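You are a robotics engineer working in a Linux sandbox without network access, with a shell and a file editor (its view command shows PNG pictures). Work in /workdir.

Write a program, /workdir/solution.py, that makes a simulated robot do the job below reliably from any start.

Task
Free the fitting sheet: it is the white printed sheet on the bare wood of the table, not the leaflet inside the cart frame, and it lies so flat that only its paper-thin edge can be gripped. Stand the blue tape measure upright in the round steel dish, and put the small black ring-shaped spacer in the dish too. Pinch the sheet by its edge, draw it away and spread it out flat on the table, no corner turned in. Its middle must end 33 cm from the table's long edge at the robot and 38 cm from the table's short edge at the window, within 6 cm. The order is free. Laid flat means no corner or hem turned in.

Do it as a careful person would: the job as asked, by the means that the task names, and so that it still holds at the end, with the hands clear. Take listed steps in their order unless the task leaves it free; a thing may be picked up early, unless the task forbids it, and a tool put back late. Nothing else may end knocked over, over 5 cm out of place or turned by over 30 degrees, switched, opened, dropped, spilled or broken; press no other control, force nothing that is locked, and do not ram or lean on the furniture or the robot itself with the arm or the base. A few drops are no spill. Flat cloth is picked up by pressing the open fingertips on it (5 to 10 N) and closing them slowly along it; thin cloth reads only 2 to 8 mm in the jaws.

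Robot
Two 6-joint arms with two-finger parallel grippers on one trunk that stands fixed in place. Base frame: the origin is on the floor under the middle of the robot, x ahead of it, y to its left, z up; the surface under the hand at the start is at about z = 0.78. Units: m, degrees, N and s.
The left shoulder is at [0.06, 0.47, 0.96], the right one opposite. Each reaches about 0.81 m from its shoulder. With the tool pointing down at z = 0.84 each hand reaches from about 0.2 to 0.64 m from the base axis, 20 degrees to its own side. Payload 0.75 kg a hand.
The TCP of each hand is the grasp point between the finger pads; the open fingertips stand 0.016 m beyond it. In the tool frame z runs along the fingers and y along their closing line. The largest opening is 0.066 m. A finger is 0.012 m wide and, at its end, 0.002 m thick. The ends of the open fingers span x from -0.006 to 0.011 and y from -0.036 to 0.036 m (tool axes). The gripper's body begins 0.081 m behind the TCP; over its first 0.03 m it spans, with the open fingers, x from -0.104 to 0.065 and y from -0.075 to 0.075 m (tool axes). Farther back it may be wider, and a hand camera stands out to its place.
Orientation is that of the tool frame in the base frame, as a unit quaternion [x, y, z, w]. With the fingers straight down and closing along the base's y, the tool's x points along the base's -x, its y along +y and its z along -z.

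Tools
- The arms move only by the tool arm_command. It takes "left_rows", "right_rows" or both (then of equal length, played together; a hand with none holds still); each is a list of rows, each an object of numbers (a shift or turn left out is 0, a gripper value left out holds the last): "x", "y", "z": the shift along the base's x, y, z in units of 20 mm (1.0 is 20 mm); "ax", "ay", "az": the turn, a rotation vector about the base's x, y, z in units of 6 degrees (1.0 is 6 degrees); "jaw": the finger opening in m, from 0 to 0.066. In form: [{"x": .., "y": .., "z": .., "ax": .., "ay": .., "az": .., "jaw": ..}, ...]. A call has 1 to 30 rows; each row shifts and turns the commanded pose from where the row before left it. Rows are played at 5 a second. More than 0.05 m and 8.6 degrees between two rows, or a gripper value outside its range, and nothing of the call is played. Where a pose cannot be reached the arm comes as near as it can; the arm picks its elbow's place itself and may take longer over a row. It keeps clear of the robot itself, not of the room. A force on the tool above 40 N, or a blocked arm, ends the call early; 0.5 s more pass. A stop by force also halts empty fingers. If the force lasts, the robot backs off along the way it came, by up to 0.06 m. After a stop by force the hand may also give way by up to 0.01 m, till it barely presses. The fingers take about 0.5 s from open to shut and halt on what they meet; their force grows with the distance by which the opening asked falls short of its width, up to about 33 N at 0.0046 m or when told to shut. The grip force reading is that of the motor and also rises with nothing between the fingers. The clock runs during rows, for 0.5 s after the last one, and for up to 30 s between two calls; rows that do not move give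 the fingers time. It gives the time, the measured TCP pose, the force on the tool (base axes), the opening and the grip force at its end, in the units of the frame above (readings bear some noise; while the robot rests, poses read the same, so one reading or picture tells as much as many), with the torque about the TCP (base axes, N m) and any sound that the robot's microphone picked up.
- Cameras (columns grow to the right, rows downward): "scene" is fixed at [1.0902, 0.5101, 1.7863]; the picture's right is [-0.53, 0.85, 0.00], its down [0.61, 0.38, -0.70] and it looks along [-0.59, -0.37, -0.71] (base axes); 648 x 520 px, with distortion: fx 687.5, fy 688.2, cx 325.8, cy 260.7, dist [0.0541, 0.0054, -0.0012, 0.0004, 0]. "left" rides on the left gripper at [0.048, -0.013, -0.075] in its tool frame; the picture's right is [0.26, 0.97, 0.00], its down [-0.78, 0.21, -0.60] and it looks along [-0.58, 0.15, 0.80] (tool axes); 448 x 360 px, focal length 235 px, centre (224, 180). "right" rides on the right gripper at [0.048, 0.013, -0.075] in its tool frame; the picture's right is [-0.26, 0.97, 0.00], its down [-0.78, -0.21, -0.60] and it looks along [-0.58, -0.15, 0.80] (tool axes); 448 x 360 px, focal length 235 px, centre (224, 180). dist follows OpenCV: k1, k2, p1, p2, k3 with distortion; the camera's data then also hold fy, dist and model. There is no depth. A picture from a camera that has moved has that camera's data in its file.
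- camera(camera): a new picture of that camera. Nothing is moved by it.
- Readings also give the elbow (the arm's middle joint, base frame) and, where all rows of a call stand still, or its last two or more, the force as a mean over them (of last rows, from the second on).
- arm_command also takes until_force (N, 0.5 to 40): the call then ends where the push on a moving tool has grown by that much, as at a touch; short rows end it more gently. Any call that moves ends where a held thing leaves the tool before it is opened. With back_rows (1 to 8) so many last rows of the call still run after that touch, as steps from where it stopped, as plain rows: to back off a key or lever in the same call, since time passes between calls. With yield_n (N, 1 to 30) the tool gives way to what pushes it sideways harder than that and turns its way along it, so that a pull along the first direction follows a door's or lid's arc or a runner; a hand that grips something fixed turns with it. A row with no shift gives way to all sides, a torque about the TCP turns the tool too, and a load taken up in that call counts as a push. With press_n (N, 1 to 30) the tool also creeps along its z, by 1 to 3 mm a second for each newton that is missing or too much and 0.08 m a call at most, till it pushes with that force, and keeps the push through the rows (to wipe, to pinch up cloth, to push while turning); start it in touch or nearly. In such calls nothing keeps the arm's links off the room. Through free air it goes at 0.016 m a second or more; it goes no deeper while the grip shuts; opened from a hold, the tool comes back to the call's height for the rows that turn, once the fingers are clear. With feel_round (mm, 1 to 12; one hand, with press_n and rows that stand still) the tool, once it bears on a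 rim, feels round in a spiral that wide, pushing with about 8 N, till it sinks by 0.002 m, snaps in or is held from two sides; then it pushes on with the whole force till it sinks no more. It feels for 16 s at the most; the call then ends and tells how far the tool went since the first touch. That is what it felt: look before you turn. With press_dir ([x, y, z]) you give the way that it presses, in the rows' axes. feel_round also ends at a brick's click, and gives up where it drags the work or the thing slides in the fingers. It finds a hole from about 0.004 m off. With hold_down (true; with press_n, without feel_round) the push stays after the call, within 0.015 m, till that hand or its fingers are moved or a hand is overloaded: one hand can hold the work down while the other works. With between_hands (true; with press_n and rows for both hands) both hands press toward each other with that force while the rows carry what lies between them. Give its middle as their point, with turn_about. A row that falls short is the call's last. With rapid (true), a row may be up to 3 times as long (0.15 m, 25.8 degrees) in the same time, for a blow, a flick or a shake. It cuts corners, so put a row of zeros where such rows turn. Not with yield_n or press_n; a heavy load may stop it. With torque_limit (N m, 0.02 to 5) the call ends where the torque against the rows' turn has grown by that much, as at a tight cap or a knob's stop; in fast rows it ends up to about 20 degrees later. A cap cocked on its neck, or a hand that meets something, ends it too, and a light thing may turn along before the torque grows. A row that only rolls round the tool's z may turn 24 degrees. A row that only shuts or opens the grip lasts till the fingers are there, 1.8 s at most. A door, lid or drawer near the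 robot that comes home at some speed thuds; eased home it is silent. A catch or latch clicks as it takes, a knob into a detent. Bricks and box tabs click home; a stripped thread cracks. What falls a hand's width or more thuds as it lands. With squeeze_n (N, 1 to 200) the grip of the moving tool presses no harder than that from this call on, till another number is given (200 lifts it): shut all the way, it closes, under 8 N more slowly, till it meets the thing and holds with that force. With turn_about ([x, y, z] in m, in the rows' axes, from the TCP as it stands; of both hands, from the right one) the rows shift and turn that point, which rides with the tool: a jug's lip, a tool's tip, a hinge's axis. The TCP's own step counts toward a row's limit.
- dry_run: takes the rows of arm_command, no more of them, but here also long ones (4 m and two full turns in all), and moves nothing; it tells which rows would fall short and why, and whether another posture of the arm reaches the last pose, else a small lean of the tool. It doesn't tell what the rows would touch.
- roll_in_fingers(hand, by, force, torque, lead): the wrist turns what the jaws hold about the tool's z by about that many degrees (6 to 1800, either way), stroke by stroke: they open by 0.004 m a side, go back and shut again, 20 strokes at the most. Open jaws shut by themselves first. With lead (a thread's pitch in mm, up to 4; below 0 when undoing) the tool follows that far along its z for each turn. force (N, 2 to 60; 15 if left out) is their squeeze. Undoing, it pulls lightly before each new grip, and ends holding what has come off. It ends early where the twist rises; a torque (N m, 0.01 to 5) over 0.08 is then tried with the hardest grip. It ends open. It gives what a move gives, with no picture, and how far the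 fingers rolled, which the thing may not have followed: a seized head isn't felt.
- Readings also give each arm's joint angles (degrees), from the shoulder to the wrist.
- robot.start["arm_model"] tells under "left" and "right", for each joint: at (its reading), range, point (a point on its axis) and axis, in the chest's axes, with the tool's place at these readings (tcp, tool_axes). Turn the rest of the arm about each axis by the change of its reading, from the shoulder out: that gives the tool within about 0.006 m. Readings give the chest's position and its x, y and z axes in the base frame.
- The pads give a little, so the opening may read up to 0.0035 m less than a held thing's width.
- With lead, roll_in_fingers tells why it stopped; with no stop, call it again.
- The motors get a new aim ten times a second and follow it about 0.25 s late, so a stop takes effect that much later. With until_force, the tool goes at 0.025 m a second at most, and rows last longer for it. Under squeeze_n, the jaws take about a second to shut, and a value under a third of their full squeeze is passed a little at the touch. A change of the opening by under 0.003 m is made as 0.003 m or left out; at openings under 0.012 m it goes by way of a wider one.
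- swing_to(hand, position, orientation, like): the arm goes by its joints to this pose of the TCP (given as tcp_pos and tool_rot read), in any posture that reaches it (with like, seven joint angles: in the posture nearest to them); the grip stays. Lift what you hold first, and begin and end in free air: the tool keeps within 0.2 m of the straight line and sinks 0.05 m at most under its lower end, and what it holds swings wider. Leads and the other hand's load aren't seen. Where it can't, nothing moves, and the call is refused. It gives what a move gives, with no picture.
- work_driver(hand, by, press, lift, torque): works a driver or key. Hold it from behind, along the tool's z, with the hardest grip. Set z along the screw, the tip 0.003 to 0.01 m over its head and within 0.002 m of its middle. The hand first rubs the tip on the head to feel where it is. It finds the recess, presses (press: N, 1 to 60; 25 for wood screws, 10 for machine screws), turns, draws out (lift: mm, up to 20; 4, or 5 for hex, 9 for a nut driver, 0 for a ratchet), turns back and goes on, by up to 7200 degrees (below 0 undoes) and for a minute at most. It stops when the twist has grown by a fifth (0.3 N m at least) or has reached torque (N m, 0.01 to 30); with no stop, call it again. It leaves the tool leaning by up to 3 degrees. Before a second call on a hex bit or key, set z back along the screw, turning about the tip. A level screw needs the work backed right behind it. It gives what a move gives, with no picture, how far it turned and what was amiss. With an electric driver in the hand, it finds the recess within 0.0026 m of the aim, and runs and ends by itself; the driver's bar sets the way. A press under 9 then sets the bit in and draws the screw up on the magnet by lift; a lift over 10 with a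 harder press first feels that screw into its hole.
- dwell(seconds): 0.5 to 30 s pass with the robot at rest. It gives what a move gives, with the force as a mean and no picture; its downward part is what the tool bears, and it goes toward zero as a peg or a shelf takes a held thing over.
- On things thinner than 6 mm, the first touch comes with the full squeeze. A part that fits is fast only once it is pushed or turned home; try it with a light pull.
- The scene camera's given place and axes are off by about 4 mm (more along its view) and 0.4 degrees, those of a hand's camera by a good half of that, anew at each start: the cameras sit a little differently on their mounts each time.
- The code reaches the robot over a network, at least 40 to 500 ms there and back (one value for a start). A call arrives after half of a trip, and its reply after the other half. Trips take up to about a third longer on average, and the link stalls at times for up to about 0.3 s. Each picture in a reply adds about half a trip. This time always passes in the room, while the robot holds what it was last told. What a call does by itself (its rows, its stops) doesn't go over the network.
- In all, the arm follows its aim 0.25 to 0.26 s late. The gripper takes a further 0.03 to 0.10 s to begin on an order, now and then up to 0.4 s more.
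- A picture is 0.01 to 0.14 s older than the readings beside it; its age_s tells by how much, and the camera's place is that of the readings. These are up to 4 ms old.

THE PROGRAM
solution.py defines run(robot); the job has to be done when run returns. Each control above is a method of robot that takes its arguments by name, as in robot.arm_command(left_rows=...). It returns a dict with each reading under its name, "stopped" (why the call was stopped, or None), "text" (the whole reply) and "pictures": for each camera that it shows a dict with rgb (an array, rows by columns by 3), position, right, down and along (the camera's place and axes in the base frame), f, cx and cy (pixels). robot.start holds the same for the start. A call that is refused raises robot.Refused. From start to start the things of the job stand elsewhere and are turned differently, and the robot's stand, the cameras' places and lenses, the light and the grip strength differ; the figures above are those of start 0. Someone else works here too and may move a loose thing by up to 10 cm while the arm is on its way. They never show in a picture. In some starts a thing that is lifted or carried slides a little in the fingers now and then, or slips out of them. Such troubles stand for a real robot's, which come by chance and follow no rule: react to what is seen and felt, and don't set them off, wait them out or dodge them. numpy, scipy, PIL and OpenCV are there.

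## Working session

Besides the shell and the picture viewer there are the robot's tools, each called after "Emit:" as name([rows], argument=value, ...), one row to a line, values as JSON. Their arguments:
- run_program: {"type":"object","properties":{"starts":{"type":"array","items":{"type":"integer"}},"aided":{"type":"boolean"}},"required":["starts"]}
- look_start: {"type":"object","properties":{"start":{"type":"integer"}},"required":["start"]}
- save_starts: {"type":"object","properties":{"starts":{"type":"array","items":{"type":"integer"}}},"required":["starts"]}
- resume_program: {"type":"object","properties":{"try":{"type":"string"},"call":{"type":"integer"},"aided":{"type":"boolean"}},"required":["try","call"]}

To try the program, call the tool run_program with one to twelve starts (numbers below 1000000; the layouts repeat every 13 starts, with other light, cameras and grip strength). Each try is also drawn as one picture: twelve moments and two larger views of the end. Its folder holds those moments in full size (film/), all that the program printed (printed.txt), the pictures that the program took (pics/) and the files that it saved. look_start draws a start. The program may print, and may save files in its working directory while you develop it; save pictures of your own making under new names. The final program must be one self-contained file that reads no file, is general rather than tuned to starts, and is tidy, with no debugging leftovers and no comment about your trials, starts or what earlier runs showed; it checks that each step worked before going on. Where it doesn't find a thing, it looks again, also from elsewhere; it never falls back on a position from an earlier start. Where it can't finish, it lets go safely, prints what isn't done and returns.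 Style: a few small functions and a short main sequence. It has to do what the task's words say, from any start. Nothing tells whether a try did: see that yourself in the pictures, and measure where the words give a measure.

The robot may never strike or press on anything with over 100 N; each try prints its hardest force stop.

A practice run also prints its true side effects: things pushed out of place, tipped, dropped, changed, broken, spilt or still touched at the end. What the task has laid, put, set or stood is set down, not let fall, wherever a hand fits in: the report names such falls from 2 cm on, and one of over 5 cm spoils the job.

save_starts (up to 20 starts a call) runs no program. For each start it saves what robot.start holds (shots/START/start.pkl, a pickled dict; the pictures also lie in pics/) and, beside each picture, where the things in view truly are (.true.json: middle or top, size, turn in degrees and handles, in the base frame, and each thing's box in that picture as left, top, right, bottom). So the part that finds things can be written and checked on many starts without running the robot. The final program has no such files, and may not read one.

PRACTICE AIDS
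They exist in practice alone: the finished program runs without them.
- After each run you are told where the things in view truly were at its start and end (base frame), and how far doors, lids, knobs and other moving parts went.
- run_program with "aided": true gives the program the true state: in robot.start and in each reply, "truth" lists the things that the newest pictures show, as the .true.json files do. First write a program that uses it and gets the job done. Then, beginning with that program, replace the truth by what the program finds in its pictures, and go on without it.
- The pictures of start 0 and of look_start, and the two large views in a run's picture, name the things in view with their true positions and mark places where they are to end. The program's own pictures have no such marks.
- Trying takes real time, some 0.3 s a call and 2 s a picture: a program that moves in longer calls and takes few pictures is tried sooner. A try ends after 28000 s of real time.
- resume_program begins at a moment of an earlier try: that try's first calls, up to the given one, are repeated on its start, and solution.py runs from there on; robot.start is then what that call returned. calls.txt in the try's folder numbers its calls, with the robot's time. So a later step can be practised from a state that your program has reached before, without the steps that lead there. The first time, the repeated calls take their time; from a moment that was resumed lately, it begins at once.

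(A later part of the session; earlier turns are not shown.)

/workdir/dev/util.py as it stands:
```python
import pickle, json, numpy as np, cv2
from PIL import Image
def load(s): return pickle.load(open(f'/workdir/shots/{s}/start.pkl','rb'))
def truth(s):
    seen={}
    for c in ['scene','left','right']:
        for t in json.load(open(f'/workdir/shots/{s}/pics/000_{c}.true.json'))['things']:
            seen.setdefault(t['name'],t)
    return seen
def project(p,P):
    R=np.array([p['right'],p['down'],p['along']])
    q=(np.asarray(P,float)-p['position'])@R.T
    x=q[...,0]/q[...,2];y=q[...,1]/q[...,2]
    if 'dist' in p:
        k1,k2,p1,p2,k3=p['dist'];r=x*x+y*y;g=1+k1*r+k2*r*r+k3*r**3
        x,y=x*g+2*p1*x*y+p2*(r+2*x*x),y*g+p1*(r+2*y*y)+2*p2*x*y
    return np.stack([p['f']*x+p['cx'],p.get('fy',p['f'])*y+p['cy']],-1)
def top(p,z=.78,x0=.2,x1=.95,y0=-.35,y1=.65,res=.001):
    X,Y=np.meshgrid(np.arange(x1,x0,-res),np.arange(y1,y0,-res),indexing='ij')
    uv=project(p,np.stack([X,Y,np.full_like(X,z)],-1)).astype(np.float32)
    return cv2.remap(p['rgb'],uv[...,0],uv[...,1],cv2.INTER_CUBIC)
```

```bash
cd /workdir; cat dev/motion.py; echo ------; cat dev/over.py
```

```text
import numpy as np
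from scipy.spatial.transform import Rotation

TABLE = 0.78
DISH_FLOOR, DISH_RIM, DISH_RADIUS = 0.802, 0.83, 0.074
UP = np.array([0.0, 0.0, 1.0])
DOWN = Rotation.from_quat([0, 1, 0, 0])
OPEN = 0.066
LEAN = 20.0
REACH = 0.565


def wrap(angle, period=360.0):
    return (angle + period / 2) % period - period / 2


def unit(heading):
    return np.array([np.cos(np.radians(heading)), np.sin(np.radians(heading)), 0.0])


def bearing(vector):
    return np.degrees(np.arctan2(vector[1], vector[0]))


def at_height(point, z):
    return np.array([point[0], point[1], z])


def apart(a, b):
    return np.hypot(a[0] - b[0], a[1] - b[1])


def attitude(angles):
    """Tool orientation for (heading, forward lean, roll), in degrees from straight down."""
    return Rotation.from_euler("ZYX", np.multiply(angles, [1, -1, 1]), degrees=True) * DOWN


class Arm:
    def __init__(self, robot, side, readings):
        self.robot, self.side, self.readings = robot, side, readings
        sign = 1 if side == "left" else -1
        self.shoulder = np.array([0.06, 0.47 * sign, 0.96])
        self.rest = np.array([0.16, 0.19 * sign, 1.05]), (-70.0 * sign, 0, 0)
        self.ahead = -45.0 * sign

    @property
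    def pos(self):
        return np.array(self.readings[self.side + "_tcp_pos"])

    @property
    def angles(self):
        turn = Rotation.from_quat(self.readings[self.side + "_tool_rot"]) * DOWN.inv()
        return self.unwound(turn.as_euler("ZYX", degrees=True) * [1, -1, 1])

    @property
    def width(self):
        return self.readings[self.side + "_grip_width"]

    @property
    def force(self):
        return self.readings[self.side + "_grasp_force"]

    def unwound(self, angles):
        return np.array([self.ahead + wrap(angles[0] - self.ahead), angles[1], angles[2]])

    def reaches(self, pos, angles):
        wrist = pos - 0.2 * attitude(angles).apply(UP)
        return np.linalg.norm(wrist - self.shoulder) < REACH

    def play(self, rows, **options):
        reply = self.robot.arm_command(**{self.side + "_rows": rows}, **options)
        self.readings.update(reply)
        return reply["stopped"]

    def glide(self, pos, angles, speed=0.03, **options):
        shift, start, end = pos - self.pos, self.angles, self.unwound(angles)
        count = int(np.clip(np.ceil(max(np.linalg.norm(shift) / speed, np.linalg.norm(end - start) / 7)), 1, 30))
        path = attitude(np.linspace(start, end, count + 1))
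        turns = (path[1:] * path[:-1].inv()).as_rotvec(degrees=True)
        keys = ("x", "y", "z", "ax", "ay", "az")
        return self.play([dict(zip(keys, map(float, (*shift / count / 0.02, *turn / 6)))) for turn in turns], **options)

    def move(self, pos, angles=None, speed=0.03, within=0.004, tries=4):
        angles = self.angles if angles is None else angles
        for _ in range(tries):
            if np.linalg.norm(pos - self.pos) < within and np.abs(self.unwound(angles) - self.angles).max() < 500 * within:
                break
            self.glide(pos, angles, speed)
        return np.linalg.norm(pos - self.pos)

    def jaw(self, width):
        self.play([{"jaw": width}, {}])

    def press(self, newtons, rows=10):
        return self.play([{"x": 0.0}] * rows, press_n=newtons, press_dir=[0, 0, -1])

    def travel(self, pos, angles):
        high = max(pos[2], TABLE + 0.15)
        if self.pos[2] < TABLE + 0.13:
            self.move(at_height(self.pos, TABLE + 0.15), within=0.015)
        self.move(at_height(pos, high), angles, speed=0.04, within=0.02)
        self.move(pos, angles)

    def park(self):
        if np.linalg.norm(self.pos - self.rest[0]) > 0.04:
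            if self.pos[2] < TABLE + 0.13:
                self.move(at_height(self.pos, TABLE + 0.15), within=0.015)
            self.move(*self.rest, speed=0.04, within=0.03)


class Thing:
    def __init__(self, name, grip_height, hover, radius, round_):
        self.name, self.grip_height, self.hover, self.radius, self.round = name, grip_height, hover, radius, round_


TAPE = Thing("tape measure", 0.045, 0.075, 0.04, False)
SPACER = Thing("wheel spacer", 0.025, 0.05, 0.012, True)


def grip_pose(arm, thing, foot, yaw):
    radial = bearing(foot - arm.shoulder)
    heading = radial if thing.round else radial + wrap(yaw - radial, 180)
    return foot + UP * thing.grip_height - unit(heading) * (0.001 if thing.round else 0.003), np.array([heading, LEAN, 0])


def holds(arm):
    return arm.width > 0.012 and arm.force > 8


def pick(job, arm, thing, foot, yaw):
    arm.jaw(OPEN)
    for _ in range(4):
        pos, angles = grip_pose(arm, thing, foot, yaw)
        if not arm.reaches(pos, angles):
            return None
        back = -attitude(angles).apply(UP)
        arm.travel(pos + back * thing.hover - unit(angles[0]) * thing.radius / 2, angles)
        seen = job.see(arm.side, thing.name, foot)
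        if seen is None:
            return None
        settled = apart(seen[0], foot) < 0.015 and (thing.round or abs(wrap(seen[1] - yaw, 180)) < 12)
        if not settled: print("MOVED", thing.name, foot, yaw, seen)
        foot, yaw = seen
        if settled:
            break
    else:
        return None
    pos, angles = grip_pose(arm, thing, foot, yaw)
    arm.move(pos + back * thing.hover * 0.7, angles, within=0.003)
    arm.move(pos + back * 0.012, angles, speed=0.012, within=0.004, tries=2)
    arm.move(pos, angles, speed=0.008, within=0.003, tries=2)
    arm.jaw(0.0)
    if holds(arm):
        return foot
    release(arm)


def release(arm, width=OPEN):
    arm.jaw(width)
    arm.move(arm.pos - 0.06 * attitude(arm.angles).apply(UP), speed=0.015, within=0.015, tries=2)


def carry(arm, pos, angles):
    count = int(np.ceil(max(apart(pos, arm.pos) / 0.06, abs(arm.unwound(angles)[0] - arm.angles[0]) / 45, 1)))
    points = np.linspace(np.r_[arm.pos, arm.angles], np.r_[pos, arm.unwound(angles)], count + 1)[1:]
    for point in points:
        arm.move(point[:3], point[3:], speed=0.02, within=0.006, tries=3)
        if not holds(arm):
            return False
    return True


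def set_down(job, arm, thing, pos, angles, width=OPEN):
    arm.move(at_height(pos, arm.pos[2]), angles, within=0.003)
    arm.move(pos + UP * 0.012, angles, speed=0.01, within=0.003, tries=3)
    arm.press(3)
    z = arm.pos[2] - pos[2]
    release(arm, width)
    job.note("set %.0f" % (z * 1000), arm, thing)


def relay(job, arm, thing, foot, other):
    sheet = job.sheet
    spots = [np.array([sheet[0] + x, sheet[1] + y, TABLE]) for y in np.arange(-0.11, 0, 0.01) for x in np.arange(-0.075, 0.07, 0.01)]
    spots = [s for s in spots if all(a.reaches(*grip_pose(a, thing, s, 90)) for a in (job.left, job.right))] or spots
    clear = lambda s: 1 if other is None else apart(s, other)
    spot = max(spots, key=lambda s: min(clear(s), 0.075) - 0.1 * apart(s, job.right.shoulder))
    pos, angles = grip_pose(arm, thing, spot, 90)
    lift = UP * (0.022 if other is None else 0.04)
    if carry(arm, arm.pos + lift, arm.angles) and carry(arm, pos + lift, angles):
        set_down(job, arm, thing, pos, angles)
    else:
        job.note("SLIP", arm, thing)
        release(arm)


def into_dish(job, arm, thing, dish):
    high = DISH_RIM + 0.016 + thing.grip_height
    for k in range(3):
        spot = at_height(dish, DISH_FLOOR) + unit(0) * (-0.033 if thing.round else 0.012)
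        angles = np.array([0 if thing.round else 90, LEAN, 0])
        pos = spot + UP * thing.grip_height
        entry = at_height(pos + [-0.008, 0.09, 0], high)
        if not (k or carry(arm, at_height(arm.pos, high), arm.angles) and carry(arm, entry, angles)) or not carry(arm, at_height(pos, high), angles):
            job.note("SLIP", arm, thing)
            return release(arm)
        job.see(arm.side, "steel parts dish", dish)
        seen = job.see("scene", "steel parts dish", dish)[0]
        if apart(seen, dish) < 0.006:
            break
        print("DISH MOVED", dish, seen)
        dish = seen
    set_down(job, arm, thing, pos, angles, 0.045 if thing.round else OPEN)


def stow(job, thing):
    for _ in range(7):
        job.left.park()
        job.right.park()
        foot, yaw = job.see("scene", thing.name, None)
        dish = job.see(None, "steel parts dish", None)[0]
        other = job.see(None, SPACER.name, None)[0] if thing is TAPE else None
        if apart(foot, dish) < 0.055:
            job.right.travel(at_height(dish, 0.93) - 0.03 * unit(10), (10, 0, 0))
            job.see("right", thing.name, foot)
            return True
        arm = job.right if job.right.reaches(*grip_pose(job.right, thing, foot, yaw)) else job.left
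        foot = pick(job, arm, thing, foot, yaw)
        if foot is None:
            continue
        if arm is job.right:
            into_dish(job, arm, thing, dish)
        else:
            relay(job, arm, thing, foot, other)
    return False


def level_roll(arm):
    arm.press(6, 8)
    marks = []
    for turn in (7, -14):
        axis = unit(arm.angles[0]) * turn / 4 / 6
        arm.play([{"ax": float(axis[0]), "ay": float(axis[1])}] * 4, press_n=6)
        arm.play([{"x": 0.0}] * 4, press_n=6)
        marks.append((arm.angles[2], arm.pos[2]))
    (r1, z1), (r2, z2) = marks
    return (r1 + r2) / 2 - (z1 - z2) / (2 * np.radians(arm.width / 2 + 0.002))


def corner_of(centre, yaw):
    return centre + unit(yaw) * 0.108 + unit(yaw + 90) * 0.142


def draw_sheet(job):
    arm = job.left
    arm.park()
    job.right.park()
    goal = job.see("scene", "goal", None)[0] + [-0.04, 0.005, 0]
    centre, yaw = job.see(None, "sheet", None)
    heading = yaw - 45
    spot = corner_of(centre, yaw) + unit(yaw) * 0.045
    arm.jaw(OPEN)
    arm.travel(spot + UP * 0.03, (heading, 0, 0))
    level = level_roll(arm)
    arm.move(arm.pos + UP * 0.04, (heading, 0, level), within=0.01)
    for bias in (-1.1, -1.9, -2.7, -0.3):
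        angles = np.array([heading, 0, level + bias])
        arm.jaw(0.04)
        pos = corner_of(centre, yaw) - unit(yaw + 45) * 0.012
        arm.move(pos + UP * 0.05, angles)
        centre, yaw = job.see("left", "sheet", centre, 0)
        pos = corner_of(centre, yaw) - unit(yaw + 45) * 0.012
        arm.move(pos + UP * 0.024, angles, within=0.0008, tries=5)
        arm.play([{"x": 0.0}] * 10, press_n=18)
        print("level %.2f bias %.2f" % (level, arm.angles[2] - level), np.round((arm.pos - pos) * 1000))
        job.see("left", "sheet", centre, 0)
        for widths in np.split(np.linspace(0.04, 0, 13)[1:], 4):
            arm.play([{"jaw": float(w)} for w in widths])
        arm.play([{"jaw": 0.0}] * 3)
        arm.move(at_height(arm.pos, TABLE + 0.03), speed=0.005, within=0.004, tries=3)
        centre, yaw = job.see("left", "sheet", centre)
        print("w", arm.width, arm.force)
        if arm.width > 0.0005:
            break
    else:
        return False
    centre, yaw = job.see("scene", "sheet", centre, 0)
    turn = -yaw - 2
    target = at_height(goal + Rotation.from_euler("z", -yaw, degrees=True).apply(arm.pos - centre), TABLE + 0.028)
    heading += turn
    lean = next(t for t in range(0, 45, 2) if arm.reaches(target, (heading, t, 0)) or t > 34)
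    for point in np.linspace(np.r_[arm.pos, angles], np.r_[target, heading, lean, angles[2]], 5)[1:]:
        arm.move(point[:3], point[3:], speed=0.012, within=0.005, tries=2)
    print("lean", lean, "w", arm.width, arm.force)
    job.see("scene", "sheet", centre, 0)
    arm.jaw(0.04)
    arm.move(arm.pos + UP * 0.03 + 0.03 * unit(heading + 90), within=0.01, tries=2)
    arm.park()
    job.see("scene", "sheet", centre)
    return True


def main(job):
    job.sheet = job.see(None, "sheet", None, 0)[0]
    corner = job.see(None, "goal", None)[0] + [-0.33, 0.38, 0]
    job.left.travel(corner + [0.07, -0.1, 0.27], (0, 0, 0))
    job.see("left", "goal", None)
    stow(job, TAPE)
    stow(job, SPACER)
    draw_sheet(job)
------
import sys; sys.path.insert(0,'/workdir/dev')
from aided import *
from base import nextvar
def T(j):
    t=next(t for t in j.readings['truth'] if t['name']=='wheel fitting sheet'); return t,np.array(t['own_corners'])
def tip(a): return a.pos+attitude(a.angles).apply([0,-a.width/2,.016])
def show(j,tag,cam=None):
    if cam:
        r=j.robot.camera(camera=cam); j.readings['truth']=r['truth']; j.log.append((cam,r['pictures'][cam],r['truth'],{k:v for k,v in j.readings.items() if k.startswith(('left','right'))},tag,None))
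    t,C=T(j); a=j.left; e=(C[2]+C[3])/2; p=tip(a)
    print(tag,'c %.3f %.3f'%tuple(t['centre'][:2]),'yaw %.0f'%bearing(C[0]-C[3]),'edge %.3f'%e[0],'cz',np.round((C[:,2]-.78)*1000).astype(int),'top %.0f'%((t['top_z']-.78)*1000),*['SHORT' for l in j.readings['text'].split('\n') if 'short' in l],'| tip %.3f %.0f r%.0f w%.1f g%.0f'%(p[0],(p[2]-.78)*1000,a.angles[2],a.width*1000,a.force))
def tipmove(a,p,ang,**k):
    return a.move(p-attitude(ang).apply([0,-a.width/2,.016]),ang,**k)
def slide(j,over=.025,F=5):
    a=j.left; t,C=T(j); e=at_height((C[2]+C[3])/2,TABLE)
    a.jaw(0.0); a.travel(e+[.05,0,.035],(-90,0,0)); a.press(F,10); show(j,'pressed')
    for k in range(3):
        t,C=T(j); d=.28-over-(C[2,0]+C[3,0])/2
        if abs(d)<.004: break
        n=int(abs(d)/.006)+1
        a.play([{'x':float(d/n/.02)}]*n+[{'x':0.}],press_n=F); show(j,'slid')
    a.move(at_height(a.pos,TABLE+.06),within=.01,tries=2); show(j,'up')
def scoop(j,th=20,op=.04,depth=.01,gap=.004,path=((.012,.012,20),(.022,.025,30),(.035,.035,40)),follow=.6):
    a=j.left; t,C=T(j); e=at_height((C[2]+C[3])/2,TABLE); ang=np.array([-90,0,th]); z=attitude(ang).apply(UP)
    a.jaw(op); p=e-[gap,0,0]+z*depth/np.cos(np.radians(th))
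    tipmove(a,p-z*(depth+.02),ang,within=.002); show(j,'above'); tipmove(a,p,ang,speed=.008,within=.002); show(j,'down','left')
    for dx,dz,r in path:
        tipmove(a,p+[dx,0,dz],(-90,0,r),speed=.005,within=.003,tries=2); show(j,'lift','left')
    y=attitude(a.angles).apply([0,1,0]); n=8; s=-y*op/2/n/.02
    for ws in np.split(np.linspace(op,0,n+1)[1:],2):
        a.play([{'jaw':float(w),'x':float(s[0]*follow),'z':float(s[2]*follow)} for w in ws]); show(j,'closing','left')
    a.jaw(0.); show(j,'shut','left')
    return a.width>.0005
def push(j,h=.02,roll=40):
    a=j.left; t,C=T(j); goal=np.array(j.known['assembly table right end']['top'])+[-.035,.005,0]
    tipmove(a,at_height(tip(a),TABLE+h),(-90,0,roll),speed=.008,within=.004,tries=2); show(j,'level','scene')
    for k in (3,2,1):
        t,C=T(j); a.move(a.pos+at_height(goal-t['centre'],0)/k,speed=.012,within=.005,tries=2); show(j,'push','scene')
    tipmove(a,at_height(tip(a),TABLE+.006),a.angles,speed=.005,within=.003,tries=2)
    a.jaw(.012); a.move(a.pos+[-.04,0,.008],speed=.008,within=.008,tries=2); show(j,'free','scene'); a.park(); show(j,'end','scene')

def nip(j,th=14,op=.06,x=.262,low=-.005,steps=((.036,0,0,14),(.024,0,0,14),(.014,.002,.006,17),(.008,.008,.018,26),(.0,.02,.035,40))):
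    a=j.left; t,C=T(j); y=(C[2,1]+C[3,1])/2; ang=np.array([-90,0,th]); z=attitude(ang).apply(UP)
    a.jaw(op); p=np.array([x,y,TABLE+low])-z*.016
    a.move(p-z*.03,ang,within=.002); a.move(p,ang,speed=.008,within=.0015); show(j,'down','left')
    for w,dx,dz,r in steps:
        if dx or dz: a.move(p+[dx,0,dz],(-90,0,r),speed=.005,within=.003,tries=2)
        n=max(int((a.width-w)/.0035),1)
        for k in range(3):
            if not a.play([{'jaw':float(v)} for v in np.linspace(a.width,w,n+1)[1:]]+[{}]): break
            n=1
        show(j,'w%d'%(w*1000),'left')
    return a.width>.0005
def tip(a): return a.pos+attitude(a.angles).apply([0,a.width/2,.016])
def tipmove(a,p,ang,**k):
    return a.move(p-attitude(ang).apply([0,a.width/2,.016]),ang,**k)
def nip(j,th=32,h=30,lean=0,op=.06,depth=.018,side=.008,gap=.005,steps=((.04,.004),(.024,.010),(.012,.010),(0,.008))):
    a=j.left; t,C=T(j); ang=np.array([h,lean,-th]); z=attitude(ang).apply(UP)
    a.jaw(op); p=at_height(C[2],TABLE)+unit(h)*side+unit(h+90)*gap+z*depth/-z[2]
    tipmove(a,p-z*(depth+.025),ang,within=.002); show(j,'above','left'); tipmove(a,p,ang,speed=.008,within=.002); show(j,'down','left')
    for w,dz in steps:
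        n=max(int((a.width-w)/.0035),1)
        if a.play([{'jaw':float(v),'z':dz/n/.02} for v in np.linspace(a.width,w,n+1)[1:]]+[{}]): a.jaw(w)
        show(j,'w%d'%(w*1000),'left')
    return a.width>.0005
def push(j,h=.02,roll=None):
    a=j.left; t,C=T(j); goal=np.array(j.known['assembly table right end']['top'])+[-.035,.005,0]; ang=a.angles
    if roll is not None: ang[2]=-roll
    tipmove(a,at_height(tip(a),TABLE+h),ang,speed=.008,within=.004,tries=2); show(j,'level','scene')
    for k in (4,3,2,1):
        t,C=T(j); ang[0]-=np.clip(bearing(C[0]-C[3])-2,-7,7); a.move(at_height(a.pos+(goal-t['centre'])/k,TABLE+h+.014),ang,speed=.012,within=.005,tries=2); show(j,'push','scene')
    tipmove(a,at_height(tip(a),TABLE+.012),a.angles,speed=.005,within=.003,tries=2)
    a.jaw(.02); a.move(a.pos-.04*attitude(a.angles).apply(UP),speed=.008,within=.008,tries=2); show(j,'free','scene'); a.park(); show(j,'end','scene')
```

```bash
cd /workdir; cat dev/sight.py; echo ------; cat dev/t8.py; echo ------; cat dev/data.py; echo -----; cat dev/aided.py; echo ----; cat solution.py; ls dev runs
```

```text
from collections import namedtuple

import cv2
import numpy as np
from scipy.spatial.transform import Rotation

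TABLE = 0.78
DISH_FLOOR, DISH_RIM = 0.802, 0.83
UP = np.array([0.0, 0.0, 1.0])
SHEET_HALF = np.array([0.108, 0.142])

Match = namedtuple("Match", "pos yaw score")
Shape = namedtuple("Shape", "parts height step turn")
Part = namedtuple("Part", "points cue count kind")

LIGHT, BLUE, PAPER = np.array([1, 1, 1]) / 3, np.array([-2, 0, 2]), np.array([-0.5, 0, 1.5])


def unit(heading):
    return np.array([np.cos(np.radians(heading)), np.sin(np.radians(heading)), 0.0])


def normalised(vectors):
    return vectors / (np.linalg.norm(vectors, axis=-1, keepdims=True) + 1e-12)


def ring(radius, z):
    return np.array([radius * unit(a) + z * UP for a in range(0, 360, 15)])


def tape_parts(lying):
    arc = [(0.036 * c, 0.030 + 0.036 * s) for c, s, _ in ring(1, 0)[:13]] + [(-0.036, 0), (0.036, 0)]
    body = np.array([(x, y, z) for x, z in arc for y in (-0.014, 0.014)])
    discs = [np.array([(x, y, 0.033 + z) for x, z, _ in ring(0.026, 0)]) for y in (-0.016, 0.016)]
    parts = [Part(np.vstack([body, *discs]), -LIGHT, 36, "solid")] + [Part(d, BLUE, 16, "face") for d in discs]
    if lying:
        parts = [p._replace(points=p.points[:, [0, 2, 1]] + [0, -0.033, 0.016]) for p in parts]
    return parts


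def flat(*corners):
    return np.array([(x, y, 0.0) for x, y in corners])


SHEET = Shape([Part(flat(*(SHEET_HALF * [[1, 1], [-1, 1], [-1, -1], [1, -1]])), PAPER, 60, "solid")], 0, 0.012, 5)
CORNER = Shape([Part(flat((0, -0.055), (0, 0), (-0.055, 0)), PAPER, 40, "line")], 0, 0.005, 7)
DISH = Shape([Part(ring(0.073, 0.05), BLUE, 48, "solid"), Part(ring(0.075, 0.05), LIGHT, 48, "edge")], 0.05, 0.006, 360)
TAPE = Shape(tape_parts(False), 0.033, 0.008, 15)
FALLEN_TAPE = Shape(tape_parts(True), 0.016, 0.008, 30)
SPACER = Shape([Part(np.vstack([ring(0.012, 0), ring(0.012, 0.022)]), -LIGHT, 24, "solid"),
                Part(ring(0.008, 0.022), -LIGHT, 8, "solid")], 0.011, 0.004, 360)
FINGER = np.array([(0.012, -0.001, 0.018), (-0.002, -0.001, 0.018), (0.011, 0.005, 0.017),
                   (0.02, -0.001, -0.05), (-0.028, -0.001, -0.05), (0.028, 0.04, -0.04), (-0.02, 0.05, -0.05)])


class View:
    """A picture together with its camera."""

    def __init__(self, picture, hiding=()):
        self.picture = picture
        self.eye = np.array(picture["position"])
        self.axes = np.array([picture[k] for k in ("right", "down", "along")])
        self.free = np.ones(picture["rgb"].shape[:2], np.float32)
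        for solid in hiding:
            cv2.fillConvexPoly(self.free, cv2.convexHull(np.int32(np.stack(self.project(solid), -1))), 0)

    def project(self, points):
        x, y, depth = np.moveaxis((points - self.eye) @ self.axes.T, -1, 0)
        depth = np.maximum(depth, 0.005)
        x, y = np.clip(x / depth, -5, 5), np.clip(y / depth, -5, 5)
        k1, k2 = self.picture.get("dist", (0, 0))[:2]
        r2 = np.minimum(x * x + y * y, 1)
        gain, f = 1 + k1 * r2 + k2 * r2 * r2, self.picture["f"]
        return f * x * gain + self.picture["cx"], self.picture.get("fy", f) * y * gain + self.picture["cy"]

    def layers(self, sigma):
        """Blurred log colours, and as a fourth layer whether a pixel is unobstructed."""
        return np.dstack([cv2.GaussianBlur(np.log(self.picture["rgb"] + np.float32(8)), (0, 0), sigma), self.free])

    def sample(self, layers, points):
        u, v = self.project(points)
        return cv2.remap(layers, np.float32(u), np.float32(v), cv2.INTER_LINEAR)


def outline(shape, yaw, eye):
    """Probe points on the shape's edges as seen from eye: places, outward normals, cues, unsigned flags, weights."""
    turn = Rotation.from_euler("z", yaw, degrees=True).as_matrix()
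    rows = []
    for part in shape.parts:
        path, weight = part.points @ turn.T, 1.0
        look = normalised(path.mean(0) - eye)
        across = normalised(np.cross(look, [0.31, 0.47, 0.83]))
        seen = (path - eye) @ np.array([across, np.cross(across, look)]).T / ((path - eye) @ look)[:, None]
        if part.kind == "face":
            weight = np.clip(-2 * normalised(np.cross(*np.diff(path[:3], axis=0))) @ look - 0.3, 0, 1)
        if weight == 0:
            continue
        if part.kind in ("solid", "edge"):
            hull = cv2.convexHull(np.float32(seen), returnPoints=False)[:, 0]
            path, seen = path[np.r_[hull, hull[0]]], seen[np.r_[hull, hull[0]]]
            seen = seen @ np.linalg.cholesky(np.linalg.inv(np.cov(seen.T)))
        lengths = np.linalg.norm(np.diff(seen, axis=0), axis=1) + 1e-9
        ends = np.cumsum(lengths)
        along = (np.arange(part.count) + 0.5) / part.count * ends[-1]
        side = np.searchsorted(ends, along)
        sides = path[side + 1] - path[side]
        points = path[side + 1] - sides * ((ends[side] - along) / lengths[side])[:, None]
        extra = np.tile([*part.cue, part.kind == "edge", weight], (part.count, 1))
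        rows.append(np.hstack([points, normalised(np.cross(points - eye, sides)), extra]))
    return np.split(np.vstack(rows), [3, 6, 9, 10], axis=1)


def agreement(view, layers, shape, places, yaw, gap):
    """How well the picture shows the shape's edges at each of the places (at most 1)."""
    points, normals, cues, unsigned, weights = outline(shape, yaw, view.eye - places.mean(0))
    inner, outer = (view.sample(layers, places[:, None] + points + normals * g) for g in (-gap, gap))
    contrast = ((inner - outer)[..., :3] * cues).sum(-1)
    contrast = np.where(unsigned[:, 0] > 0, np.abs(contrast), contrast)
    seen = (np.minimum(inner[..., 3], outer[..., 3]) > 0.99) * weights[:, 0]
    return (seen * contrast / (np.abs(contrast) + 0.2)).sum(1) / (0.7 * seen.sum(1) + 0.3 * weights.sum())


def grid(centre, reach, step):
    counts = np.ceil(np.broadcast_to(reach, 2) / step - 1e-6)
    x, y = np.meshgrid(*(np.arange(-n, n + 1) * step for n in counts))
    return centre + np.stack([x.ravel(), y.ravel(), 0 * x.ravel()], 1)


def search(view, shape, centre, reach, yaws=(0,), allowed=None):
    """Best match of the shape within reach of centre: a coarse sweep, then finer steps round its peaks."""
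    distance = np.linalg.norm(centre - view.eye)
    pixel = distance / view.picture["f"]
    step, turn = shape.step, shape.turn
    places = grid(centre, reach, step)
    if allowed:
        places = places[allowed(places)]
    layers = view.layers(max(0.35 * step / pixel, 0.6))
    scores = np.zeros((len(places), len(yaws)))
    tiles = np.unique(np.round((places - centre) / (0.25 * distance)), axis=0, return_inverse=True)[1].ravel()
    for tile in range(tiles.max() + 1):
        for k, yaw in enumerate(yaws):
            scores[tiles == tile, k] = agreement(view, layers, shape, places[tiles == tile], yaw, step)
    peaks = []
    for index in np.argsort(-scores.ravel())[:400]:
        place, yaw = places[index // len(yaws)], yaws[index % len(yaws)]
        if len(peaks) < 10 and all(np.linalg.norm(place - p.pos) > 2.5 * step or abs(yaw - p.yaw) > 1.5 * turn for p in peaks):
            peaks.append(Match(place, yaw, 0))
    while step > 0.0004:
        step, turn = step / 2, turn / 2
        gap = max(1.5 * step, 1.8 * pixel, shape.step / 3)
        layers = view.layers(0.35 * gap / pixel)
        for k, peak in enumerate(peaks):
            places = grid(peak.pos, 2 * step, step)
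            turns = peak.yaw + turn * (np.arange(-1, 2) if shape.turn < 360 else np.zeros(1))
            scores = np.array([agreement(view, layers, shape, places, yaw, gap) for yaw in turns])
            row, column = np.unravel_index(scores.argmax(), scores.shape)
            peaks[k] = Match(places[column], turns[row], scores.max())
        peaks = sorted(peaks, key=lambda p: -p.score)[:max(len(peaks) // 2, 1)]
    return peaks[0]
------
import sys; sys.path.insert(0,'/workdir/dev')
from data import *
cv2.setNumThreads(1)
D=dict(ht=.014,R=.036,zc=.030,L=.036,r=.027,z0=.035,yd=.016,ba=45,br=.039,bl=.009,bw=.007)
def tape(n=(24,24,14,16),blue=(-1.5,-2,3.5),step=.005,**k):
    p={**D,**k}; globals().update(p); blue=np.array(blue)
    arc=[(R*c,zc+R*s) for c,s,_ in ring(1,0)[:13]]+[(-L,0),(L,0)]
    B=np.vstack([[(x,y,z) for x,z in arc for y in (-ht,ht)]]+[[(x,y,z0+z) for x,z,_ in ring(r,0)] for y in (-yd,yd)])
    parts=[Part(B,-LIGHT,n[0],'solid'),Part(B,LIGHT,n[1],'edge')]
    for side in (1,-1):
        for mid in (0,180):
            A=np.radians(mid+np.linspace(-60,60,7)); parts.append(Part(np.stack([r*np.cos(A)*side,-yd*side+0*A,z0+r*np.sin(A)],1),blue,n[2],'face'))
    c,s=np.cos(np.radians(ba)),np.sin(np.radians(ba)); O=ring(1,0)[[*range(0,24,2),0]]
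    parts.append(Part(np.array([br*c,0,zc+br*s])+O[:,:1]*bl*np.array([s,0,-c])+O[:,1:2]*bw*np.array([0,1,0]),blue,n[3],'face'))
    return Shape([q for q in parts if q.count],.033,step,15)
def cases():
    out=[]
    for name,cam,pic,T,rd,what,vis in entries('030_*',False):
        t=T['tape measure']; d=T['steel parts dish']
        if cam=='scene' or t['tilt']>5: continue
        v=mkview(cam,pic,rd)
        if cam=='right' and rd['right_tcp_pos'][2]>.92 and rd['right_tcp_pos'][1]<-.05 and t['centre'][1]<-.05:
            m=search(v,DISH,np.array([*d['centre'][:2],.78]),.03); out.append((name,'dish',v,np.array([*(np.array(t['centre'][:2])+m.pos[:2]-d['centre'][:2]),.802]),t['yaw']))
        elif what=='tape measure' and t['centre'][1]>-.05 and not (name.startswith('030/0') and name!='030/0:4'): out.append((name,cam,v,np.array([*t['centre'][:2],.78]),t['yaw']))
    return out
if __name__=='__main__':
    C=cases(); S=tape()
    M=[search(v,S,p,.008 if k=='dish' else .025,[y,y+180]) for _,k,v,p,y in C]
    print([(c[0][4:],round(wrap(m.yaw-c[4])),round(m.score,2)) for c,m in zip(C,M)])
    Ls=[c[2].layers(.9) for c in C]
    def tot(S): 
        return np.mean([max(agreement(c[2],l,S,grid(m.pos,.002,.001),m.yaw+dy,.0015).max() for dy in (-2,0,2)) for c,m,l in zip(C,M,Ls)])
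    best=tot(S); print(best)
    for it in range(2):
        for k in D:
            st=3 if k=='ba' else .0008
            for sg in (1,-1):
                while True:
                    v=tot(tape(**{k:D[k]+sg*st}))
                    if v>best: best=v; D[k]+=sg*st
                    else: break
        print(round(best,3),{k:round(v,4) for k,v in D.items()}); S=tape(); M=[search(c[2],S,m.pos,.004,[m.yaw]) for c,m in zip(C,M)]; best=tot(S)
------
import sys, glob; sys.path.insert(0,'/workdir/dev')
from util import load, truth, pickle, np, cv2, Image
import sight; from sight import *
def mkview(cam,pic,rd):
    hid=[]
    if cam!='scene':
        R=Rotation.from_quat(rd[cam+'_tool_rot']); w=rd[cam+'_grip_width']
        hid=[R.apply((FINGER+[0,w/2,0])*[1,s,1])+rd[cam+'_tcp_pos'] for s in (1,-1)]
    return View(pic,hid)
def entries(pat='0[23][01]_*',shots=True):
    if shots:
        for s in range(80):
            d=load(s); yield f's{s}','scene',d['pictures']['scene'],truth(s),d,'start',None
    for f in sorted(glob.glob(f'/workdir/runs/{pat}/log.pkl')):
        for i,e in enumerate(pickle.load(open(f,'rb'))):
            if len(e)>4: yield f.split('/')[-2].replace('_start','/')+f':{i}',e[0],e[1],{t['name']:t for t in e[2]},e[3],e[4],e[5]
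def draw(v,shape,m,col=(0,255,0),im=None,z=2):
    if im is None:
        im=(255*(v.picture['rgb']/255.)**.7).astype(np.uint8); im[(v.free==0)&(np.indices(v.free.shape).sum(0)%4==0)]=(255,0,0); im=cv2.resize(im,None,fx=z,fy=z)
    P=outline(shape,m.yaw,v.eye-m.pos)[0]+m.pos
    for u,w in zip(*v.project(P)): cv2.circle(im,(int((u+.5)*z),int((w+.5)*z)),2,col,-1)
    return im
def crop(v,im,pos,size,z=2,out=240):
    u,w=v.project(pos); r=int(size*v.picture['f']/np.linalg.norm(pos-v.eye)*z)
    return cv2.resize(cv2.getRectSubPix(im,(2*r,2*r),(float(u*z),float(w*z))),(out,out),interpolation=cv2.INTER_AREA)
def sheet_of(ims,nc=8):
    ims=list(ims)
    while len(ims)%nc: ims.append(ims[0]*0)
    Image.fromarray(np.vstack([np.hstack(ims[i:i+nc]) for i in range(0,len(ims),nc)])).save('/workdir/view/a.png')
def wrap(a,p=360): return (a+p/2)%p-p/2
def label(im,t): im=im.copy(); cv2.putText(im,t,(2,14),0,.45,(255,255,0),1); return im
-----
import sys, pickle; sys.path.insert(0,'/workdir/dev')
from motion import *
class Job:
    def __init__(s,robot):
        s.robot=robot; s.readings=dict(robot.start); s.log=[]; s.known={}
        if 'left_tcp_pos' not in s.readings: s.readings.update(robot.dwell(seconds=.5))
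        s.left=Arm(robot,'left',s.readings); s.right=Arm(robot,'right',s.readings)
        s.learn(robot.start.get('truth') or [])
        for a in (s.left,s.right):
            a.play=s.wrap(a,a.play)
    def wrap(s,a,f):
        def g(rows,**k):
            r=f(rows,**k)
            if r: print('STOP',s.readings['time'],r.split(':')[-1][:22])
            return r
        return g
    def learn(s,T):
        for t in T: s.known[t['name']]=t
    def see(s,cam,name,near,say=1):
        if cam:
            r=s.robot.camera(camera=cam); s.learn(r['truth'])
            s.log.append((cam,r['pictures'][cam],list(s.known.values()),{k:v for k,v in s.readings.items() if k.startswith(('left','right','time'))},name,[t['name'] for t in r['truth']]))
        if name=='sheet':
            t=s.known['wheel fitting sheet']; C=np.array(t['own_corners'])
            yaw=bearing(C[1]-C[2]+C[0]-C[3])-90
            yaw=bearing(C[0]-C[3])
            if say: print('  sheet',t['centre'],'yaw %.0f'%yaw,'cz',np.round((C[:,2]-.78)*1000).astype(int),'top %.0f'%((t['top_z']-.78)*1000),t['lies_open'],np.round((C[0]+C[2]-C[3]-C[1])*1000).astype(int))
            return at_height((C[0]+C[2])/2,TABLE),yaw
        if name=='goal': return np.array(s.known['assembly table right end']['top']),0
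        t=s.known[name]
        return at_height(t['centre'],t['foot_top_z'][0]),t['yaw']
    def note(s,tag,a,thing):
        T={t['name']:t for t in s.readings.get('truth') or []}
        t=T.get(thing.name) if thing else None
        print(tag,a.side[0],'t=%.0f'%s.readings['time'],*((t['centre'],t['yaw'],t['tilt']) if t else ''))
def run(robot):
    j=Job(robot)
    try: main(j)
    finally: pickle.dump(j.log,open('log.pkl','wb'))
----
import sys; sys.path.insert(0,'/workdir/dev')
from over import *
def run(robot):
    j=Job(robot); j.readings.update(robot.camera(camera='scene')); j.learn(j.readings['truth'])
    try:
        v=nextvar(); slide(j,v.pop('over',.026))
        if nip(j,**v): push(j)
    finally: pickle.dump(j.log,open('log.pkl','wb'))
dev:
__pycache__
aided.py
base.py
data.py
homo.py
lv.py
mont.py
motion.py
over.py
pinch.py
pv.py
queue.txt
shapes.py
sight.py
sight2.py
sight_old.py
t1.py
t2.py
t3.py
t4.py
t5.py
t6.py
t7.py
t8.py
tops.py
util.py

runs:
002_start0
003_start0
004_start0
005_start0
006_start0
007_start0
008_start0
009_start0
010_start0
011_start0
012_start0
013_start0
014_start0
015_start0
016_start0
017_start0
018_start0
019_start0
020_start0
021_start1
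022_start1
023_start1
024_start1
025_start1
026_start1
027_start1
028_start1
029_start1
030_start0
030_start10
030_start11
030_start3
030_start4
030_start5
030_start8
030_start9
031_start3
032_start11
033_start8
034_start3
035_start11
036_start3
037_start11
038_start8
039_start4
040_start3
041_start3
042_start3
043_start3
044_start3
045_start3
046_start3
047_start4
048_start11
```

View /workdir/start0/pics/000_scene.png

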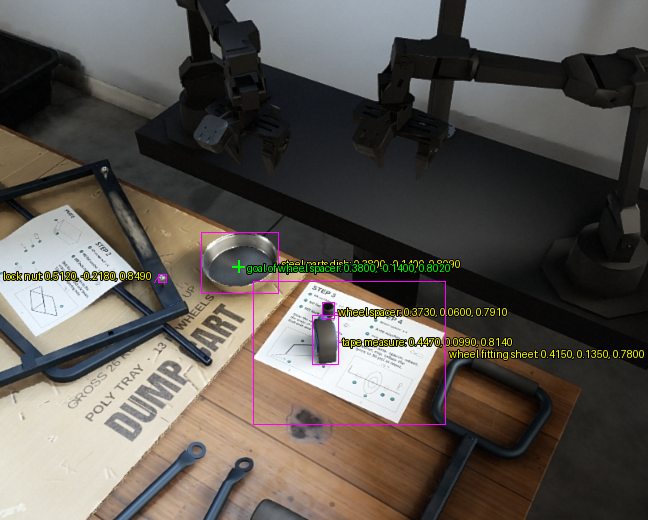

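```bash
cd /workdir; cat dev/lv.py; cat dev/t4.py; cat dev/t6.py; cat dev/util.py; python3 -c "
import sys; sys.path.insert(0,'dev')
from util import *
T=truth(0)
for k,v in T.items(): print(k, {a:b for a,b in v.items() if a not in ('name','box')})
" | cut -c1-330
```

```text
import sys,pickle; sys.path.insert(0,'/workdir/dev')
from data import *
L=pickle.load(open(f'/workdir/runs/{sys.argv[1]}/log.pkl','rb'))
cam=sys.argv[2] if len(sys.argv)>2 else 'left'
ims=[label(cv2.resize((255*(e[1]['rgb']/255.)**.7).astype(np.uint8),(448,360)),'%d %s'%(i,e[4])) for i,e in enumerate(L) if e[0]==cam or cam=='all']
if len(sys.argv)>3: ims=eval('ims['+sys.argv[3]+']')
sheet_of(ims,min(4,len(ims)) if len(ims)!=6 else 3)
import sys,time; sys.path.insert(0,'/workdir/dev')
from data import *
for s in range(20):
    d=load(s); T=truth(s); v=View(d['pictures']['scene']); out=[]
    for nm,shape,c,r,yaws in (('wheel fitting sheet',SHEET,(.45,.1,.78),(.15,.2),range(-30,31,5)),('steel parts dish',DISH,(.45,-.1,.78),(.2,.25),(0,)),('tape measure',TAPE,(.47,.1,.78),(.2,.25),range(0,180,15)),('wheel spacer',SPACER,(.47,.1,.78),(.2,.25),(0,))):
        t0=time.time(); m=search(v,shape,np.array(c),np.array(r),list(yaws)); e=(m.pos-T[nm]['centre'])[:2]*1000
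        out.append('%4.0f %4.0f %s sc %.2f %.1fs'%(*e,'y%3.0f'%wrap(m.yaw-T[nm].get('yaw',4),180) if len(yaws)>1 else '',m.score,time.time()-t0))
    print(s,' | '.join(out))
import sys,time; sys.path.insert(0,'/workdir/dev')
from data import *
from sight2 import *
import data,sight2; data.outline=sight2.outline
from multiprocessing import Pool
cv2.setNumThreads(1)
def body(top=1):
    arc=[(0.036*c,0.030+0.036*s) for c,s,_ in ring(1,0)[:13]]+[(-.036,0),(.036,0)]
    return np.array([(x,y,z) for x,z in arc for y in (-.014,.014)])
def discs(r=.026,rz=.026,z0=.033): return [np.array([(x,y,z0+z*rz/r) for x,z,_ in ring(r,0)]) for y in (-.016,.016)]
B=np.vstack([body(),*discs()]); WOOD=np.array([1.,0,-1])
def arcs(half,r=.026,z0=.033,closed=False):
    out=[]
    for side in (1,-1):
        for mid in (0,180):
            A=np.radians(mid+np.linspace(-half,half,7)); p=np.stack([r*np.cos(A)*side,-.016*side+0*A,z0+r*np.sin(A)],1)
            out.append(np.vstack([p,p[:1]]) if closed else p)
    return out
RED=np.array([1.,0,0])
def mk(n1,n2,n3,half,closed=False,step=.005,cue=-LIGHT,blue=BLUE,r=.026): return Shape([Part(B,cue,n1,'solid'),Part(B,LIGHT,n2,'edge')]+[Part(d,blue,n3,'face') for d in arcs(half,r,closed=closed)],.033,step,15)
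V={'a':mk(24,24,12,60),'c':mk(24,24,16,65,True),'d':mk(24,24,20,60),'e':mk(16,32,16,60,blue=BLUE*1.5),'f':mk(24,24,16,60,blue=BLUE*1.5,r=.025)}
def one(a):
    k,s=a; d=load(s); T=truth(s); v=View(d['pictures']['scene']); c=np.array(T['wheel fitting sheet']['centre']); t=T['tape measure']
    m=search(v,V[k],c,np.array((.12,.155)),list(range(0,180,15)))
    return np.hypot(*(m.pos-t['centre'])[:2]),abs(wrap(m.yaw-t['yaw'],180)),m.score
if __name__=='__main__':
  with Pool(4) as p:
    for k in sys.argv[1:] or V:
        R=np.array(p.map(one,[(k,s) for s in range(80)])); bad=R[:,0]>.025; yb=~bad&(R[:,1]>15)
        print(k,'far',[(int(i),round(float(R[i,2]),2)) for i in np.where(bad)[0]],'yaw',np.where(yb)[0],'min good',np.sort(R[~bad,2])[:4].round(2))
import pickle, json, numpy as np, cv2
from PIL import Image
def load(s): return pickle.load(open(f'/workdir/shots/{s}/start.pkl','rb'))
def truth(s):
    seen={}
    for c in ['scene','left','right']:
        for t in json.load(open(f'/workdir/shots/{s}/pics/000_{c}.true.json'))['things']:
            seen.setdefault(t['name'],t)
    return seen
def project(p,P):
    R=np.array([p['right'],p['down'],p['along']])
    q=(np.asarray(P,float)-p['position'])@R.T
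    x=q[...,0]/q[...,2];y=q[...,1]/q[...,2]
    if 'dist' in p:
        k1,k2,p1,p2,k3=p['dist'];r=x*x+y*y;g=1+k1*r+k2*r*r+k3*r**3
        x,y=x*g+2*p1*x*y+p2*(r+2*x*x),y*g+p1*(r+2*y*y)+2*p2*x*y
    return np.stack([p['f']*x+p['cx'],p.get('fy',p['f'])*y+p['cy']],-1)
def top(p,z=.78,x0=.2,x1=.95,y0=-.35,y1=.65,res=.001):
    X,Y=np.meshgrid(np.arange(x1,x0,-res),np.arange(y1,y0,-res),indexing='ij')
    uv=project(p,np.stack([X,Y,np.full_like(X,z)],-1)).astype(np.float32)
    return cv2.remap(p['rgb'],uv[...,0],uv[...,1],cv2.INTER_CUBIC)
tape measure {'centre': [0.447, 0.099, 0.814], 'size': [0.072, 0.032, 0.067], 'yaw': -138.0, 'tilt': 1, 'foot_top_z': [0.78, 0.847]}
parts dish {'top': [0.38, -0.14, 0.802], 'size': [0.094, 0.094], 'yaw': 90.0}
wheel spacer {'centre': [0.373, 0.06, 0.791], 'size': [0.024, 0.024, 0.022], 'yaw': -141.0, 'tilt': 0, 'foot_top_z': [0.78, 0.802]}
wheel fitting sheet {'centre': [0.415, 0.135, 0.78], 'corners': [[0.297, 0.269, 0.78], [0.317, -0.014, 0.78], [0.533, 0.001, 0.78], [0.513, 0.284, 0.78]], 'top_z': 0.78, 'own_corners': [[0.533, 0.001, 0.78], [0.513, 0.284, 0.78], [0.297, 0.269, 0.78], [0.317, -0.014, 0.78]], 'lies_open': 1.0}
assembly table right end {'top': [0.61, 0.14, 0.78], 'size': [0.28, 0.12], 'yaw': 90.0}
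steel parts dish {'centre': [0.38, -0.14, 0.809], 'size': [0.15, 0.146, 0.042], 'yaw': 90.0, 'tilt': 0, 'foot_top_z': [0.788, 0.83]}
lock nut {'centre': [0.512, -0.218, 0.849], 'size': [0.014, 0.014, 0.008], 'yaw': 90.0, 'tilt': 0, 'foot_top_z': [0.845, 0.853]}
```

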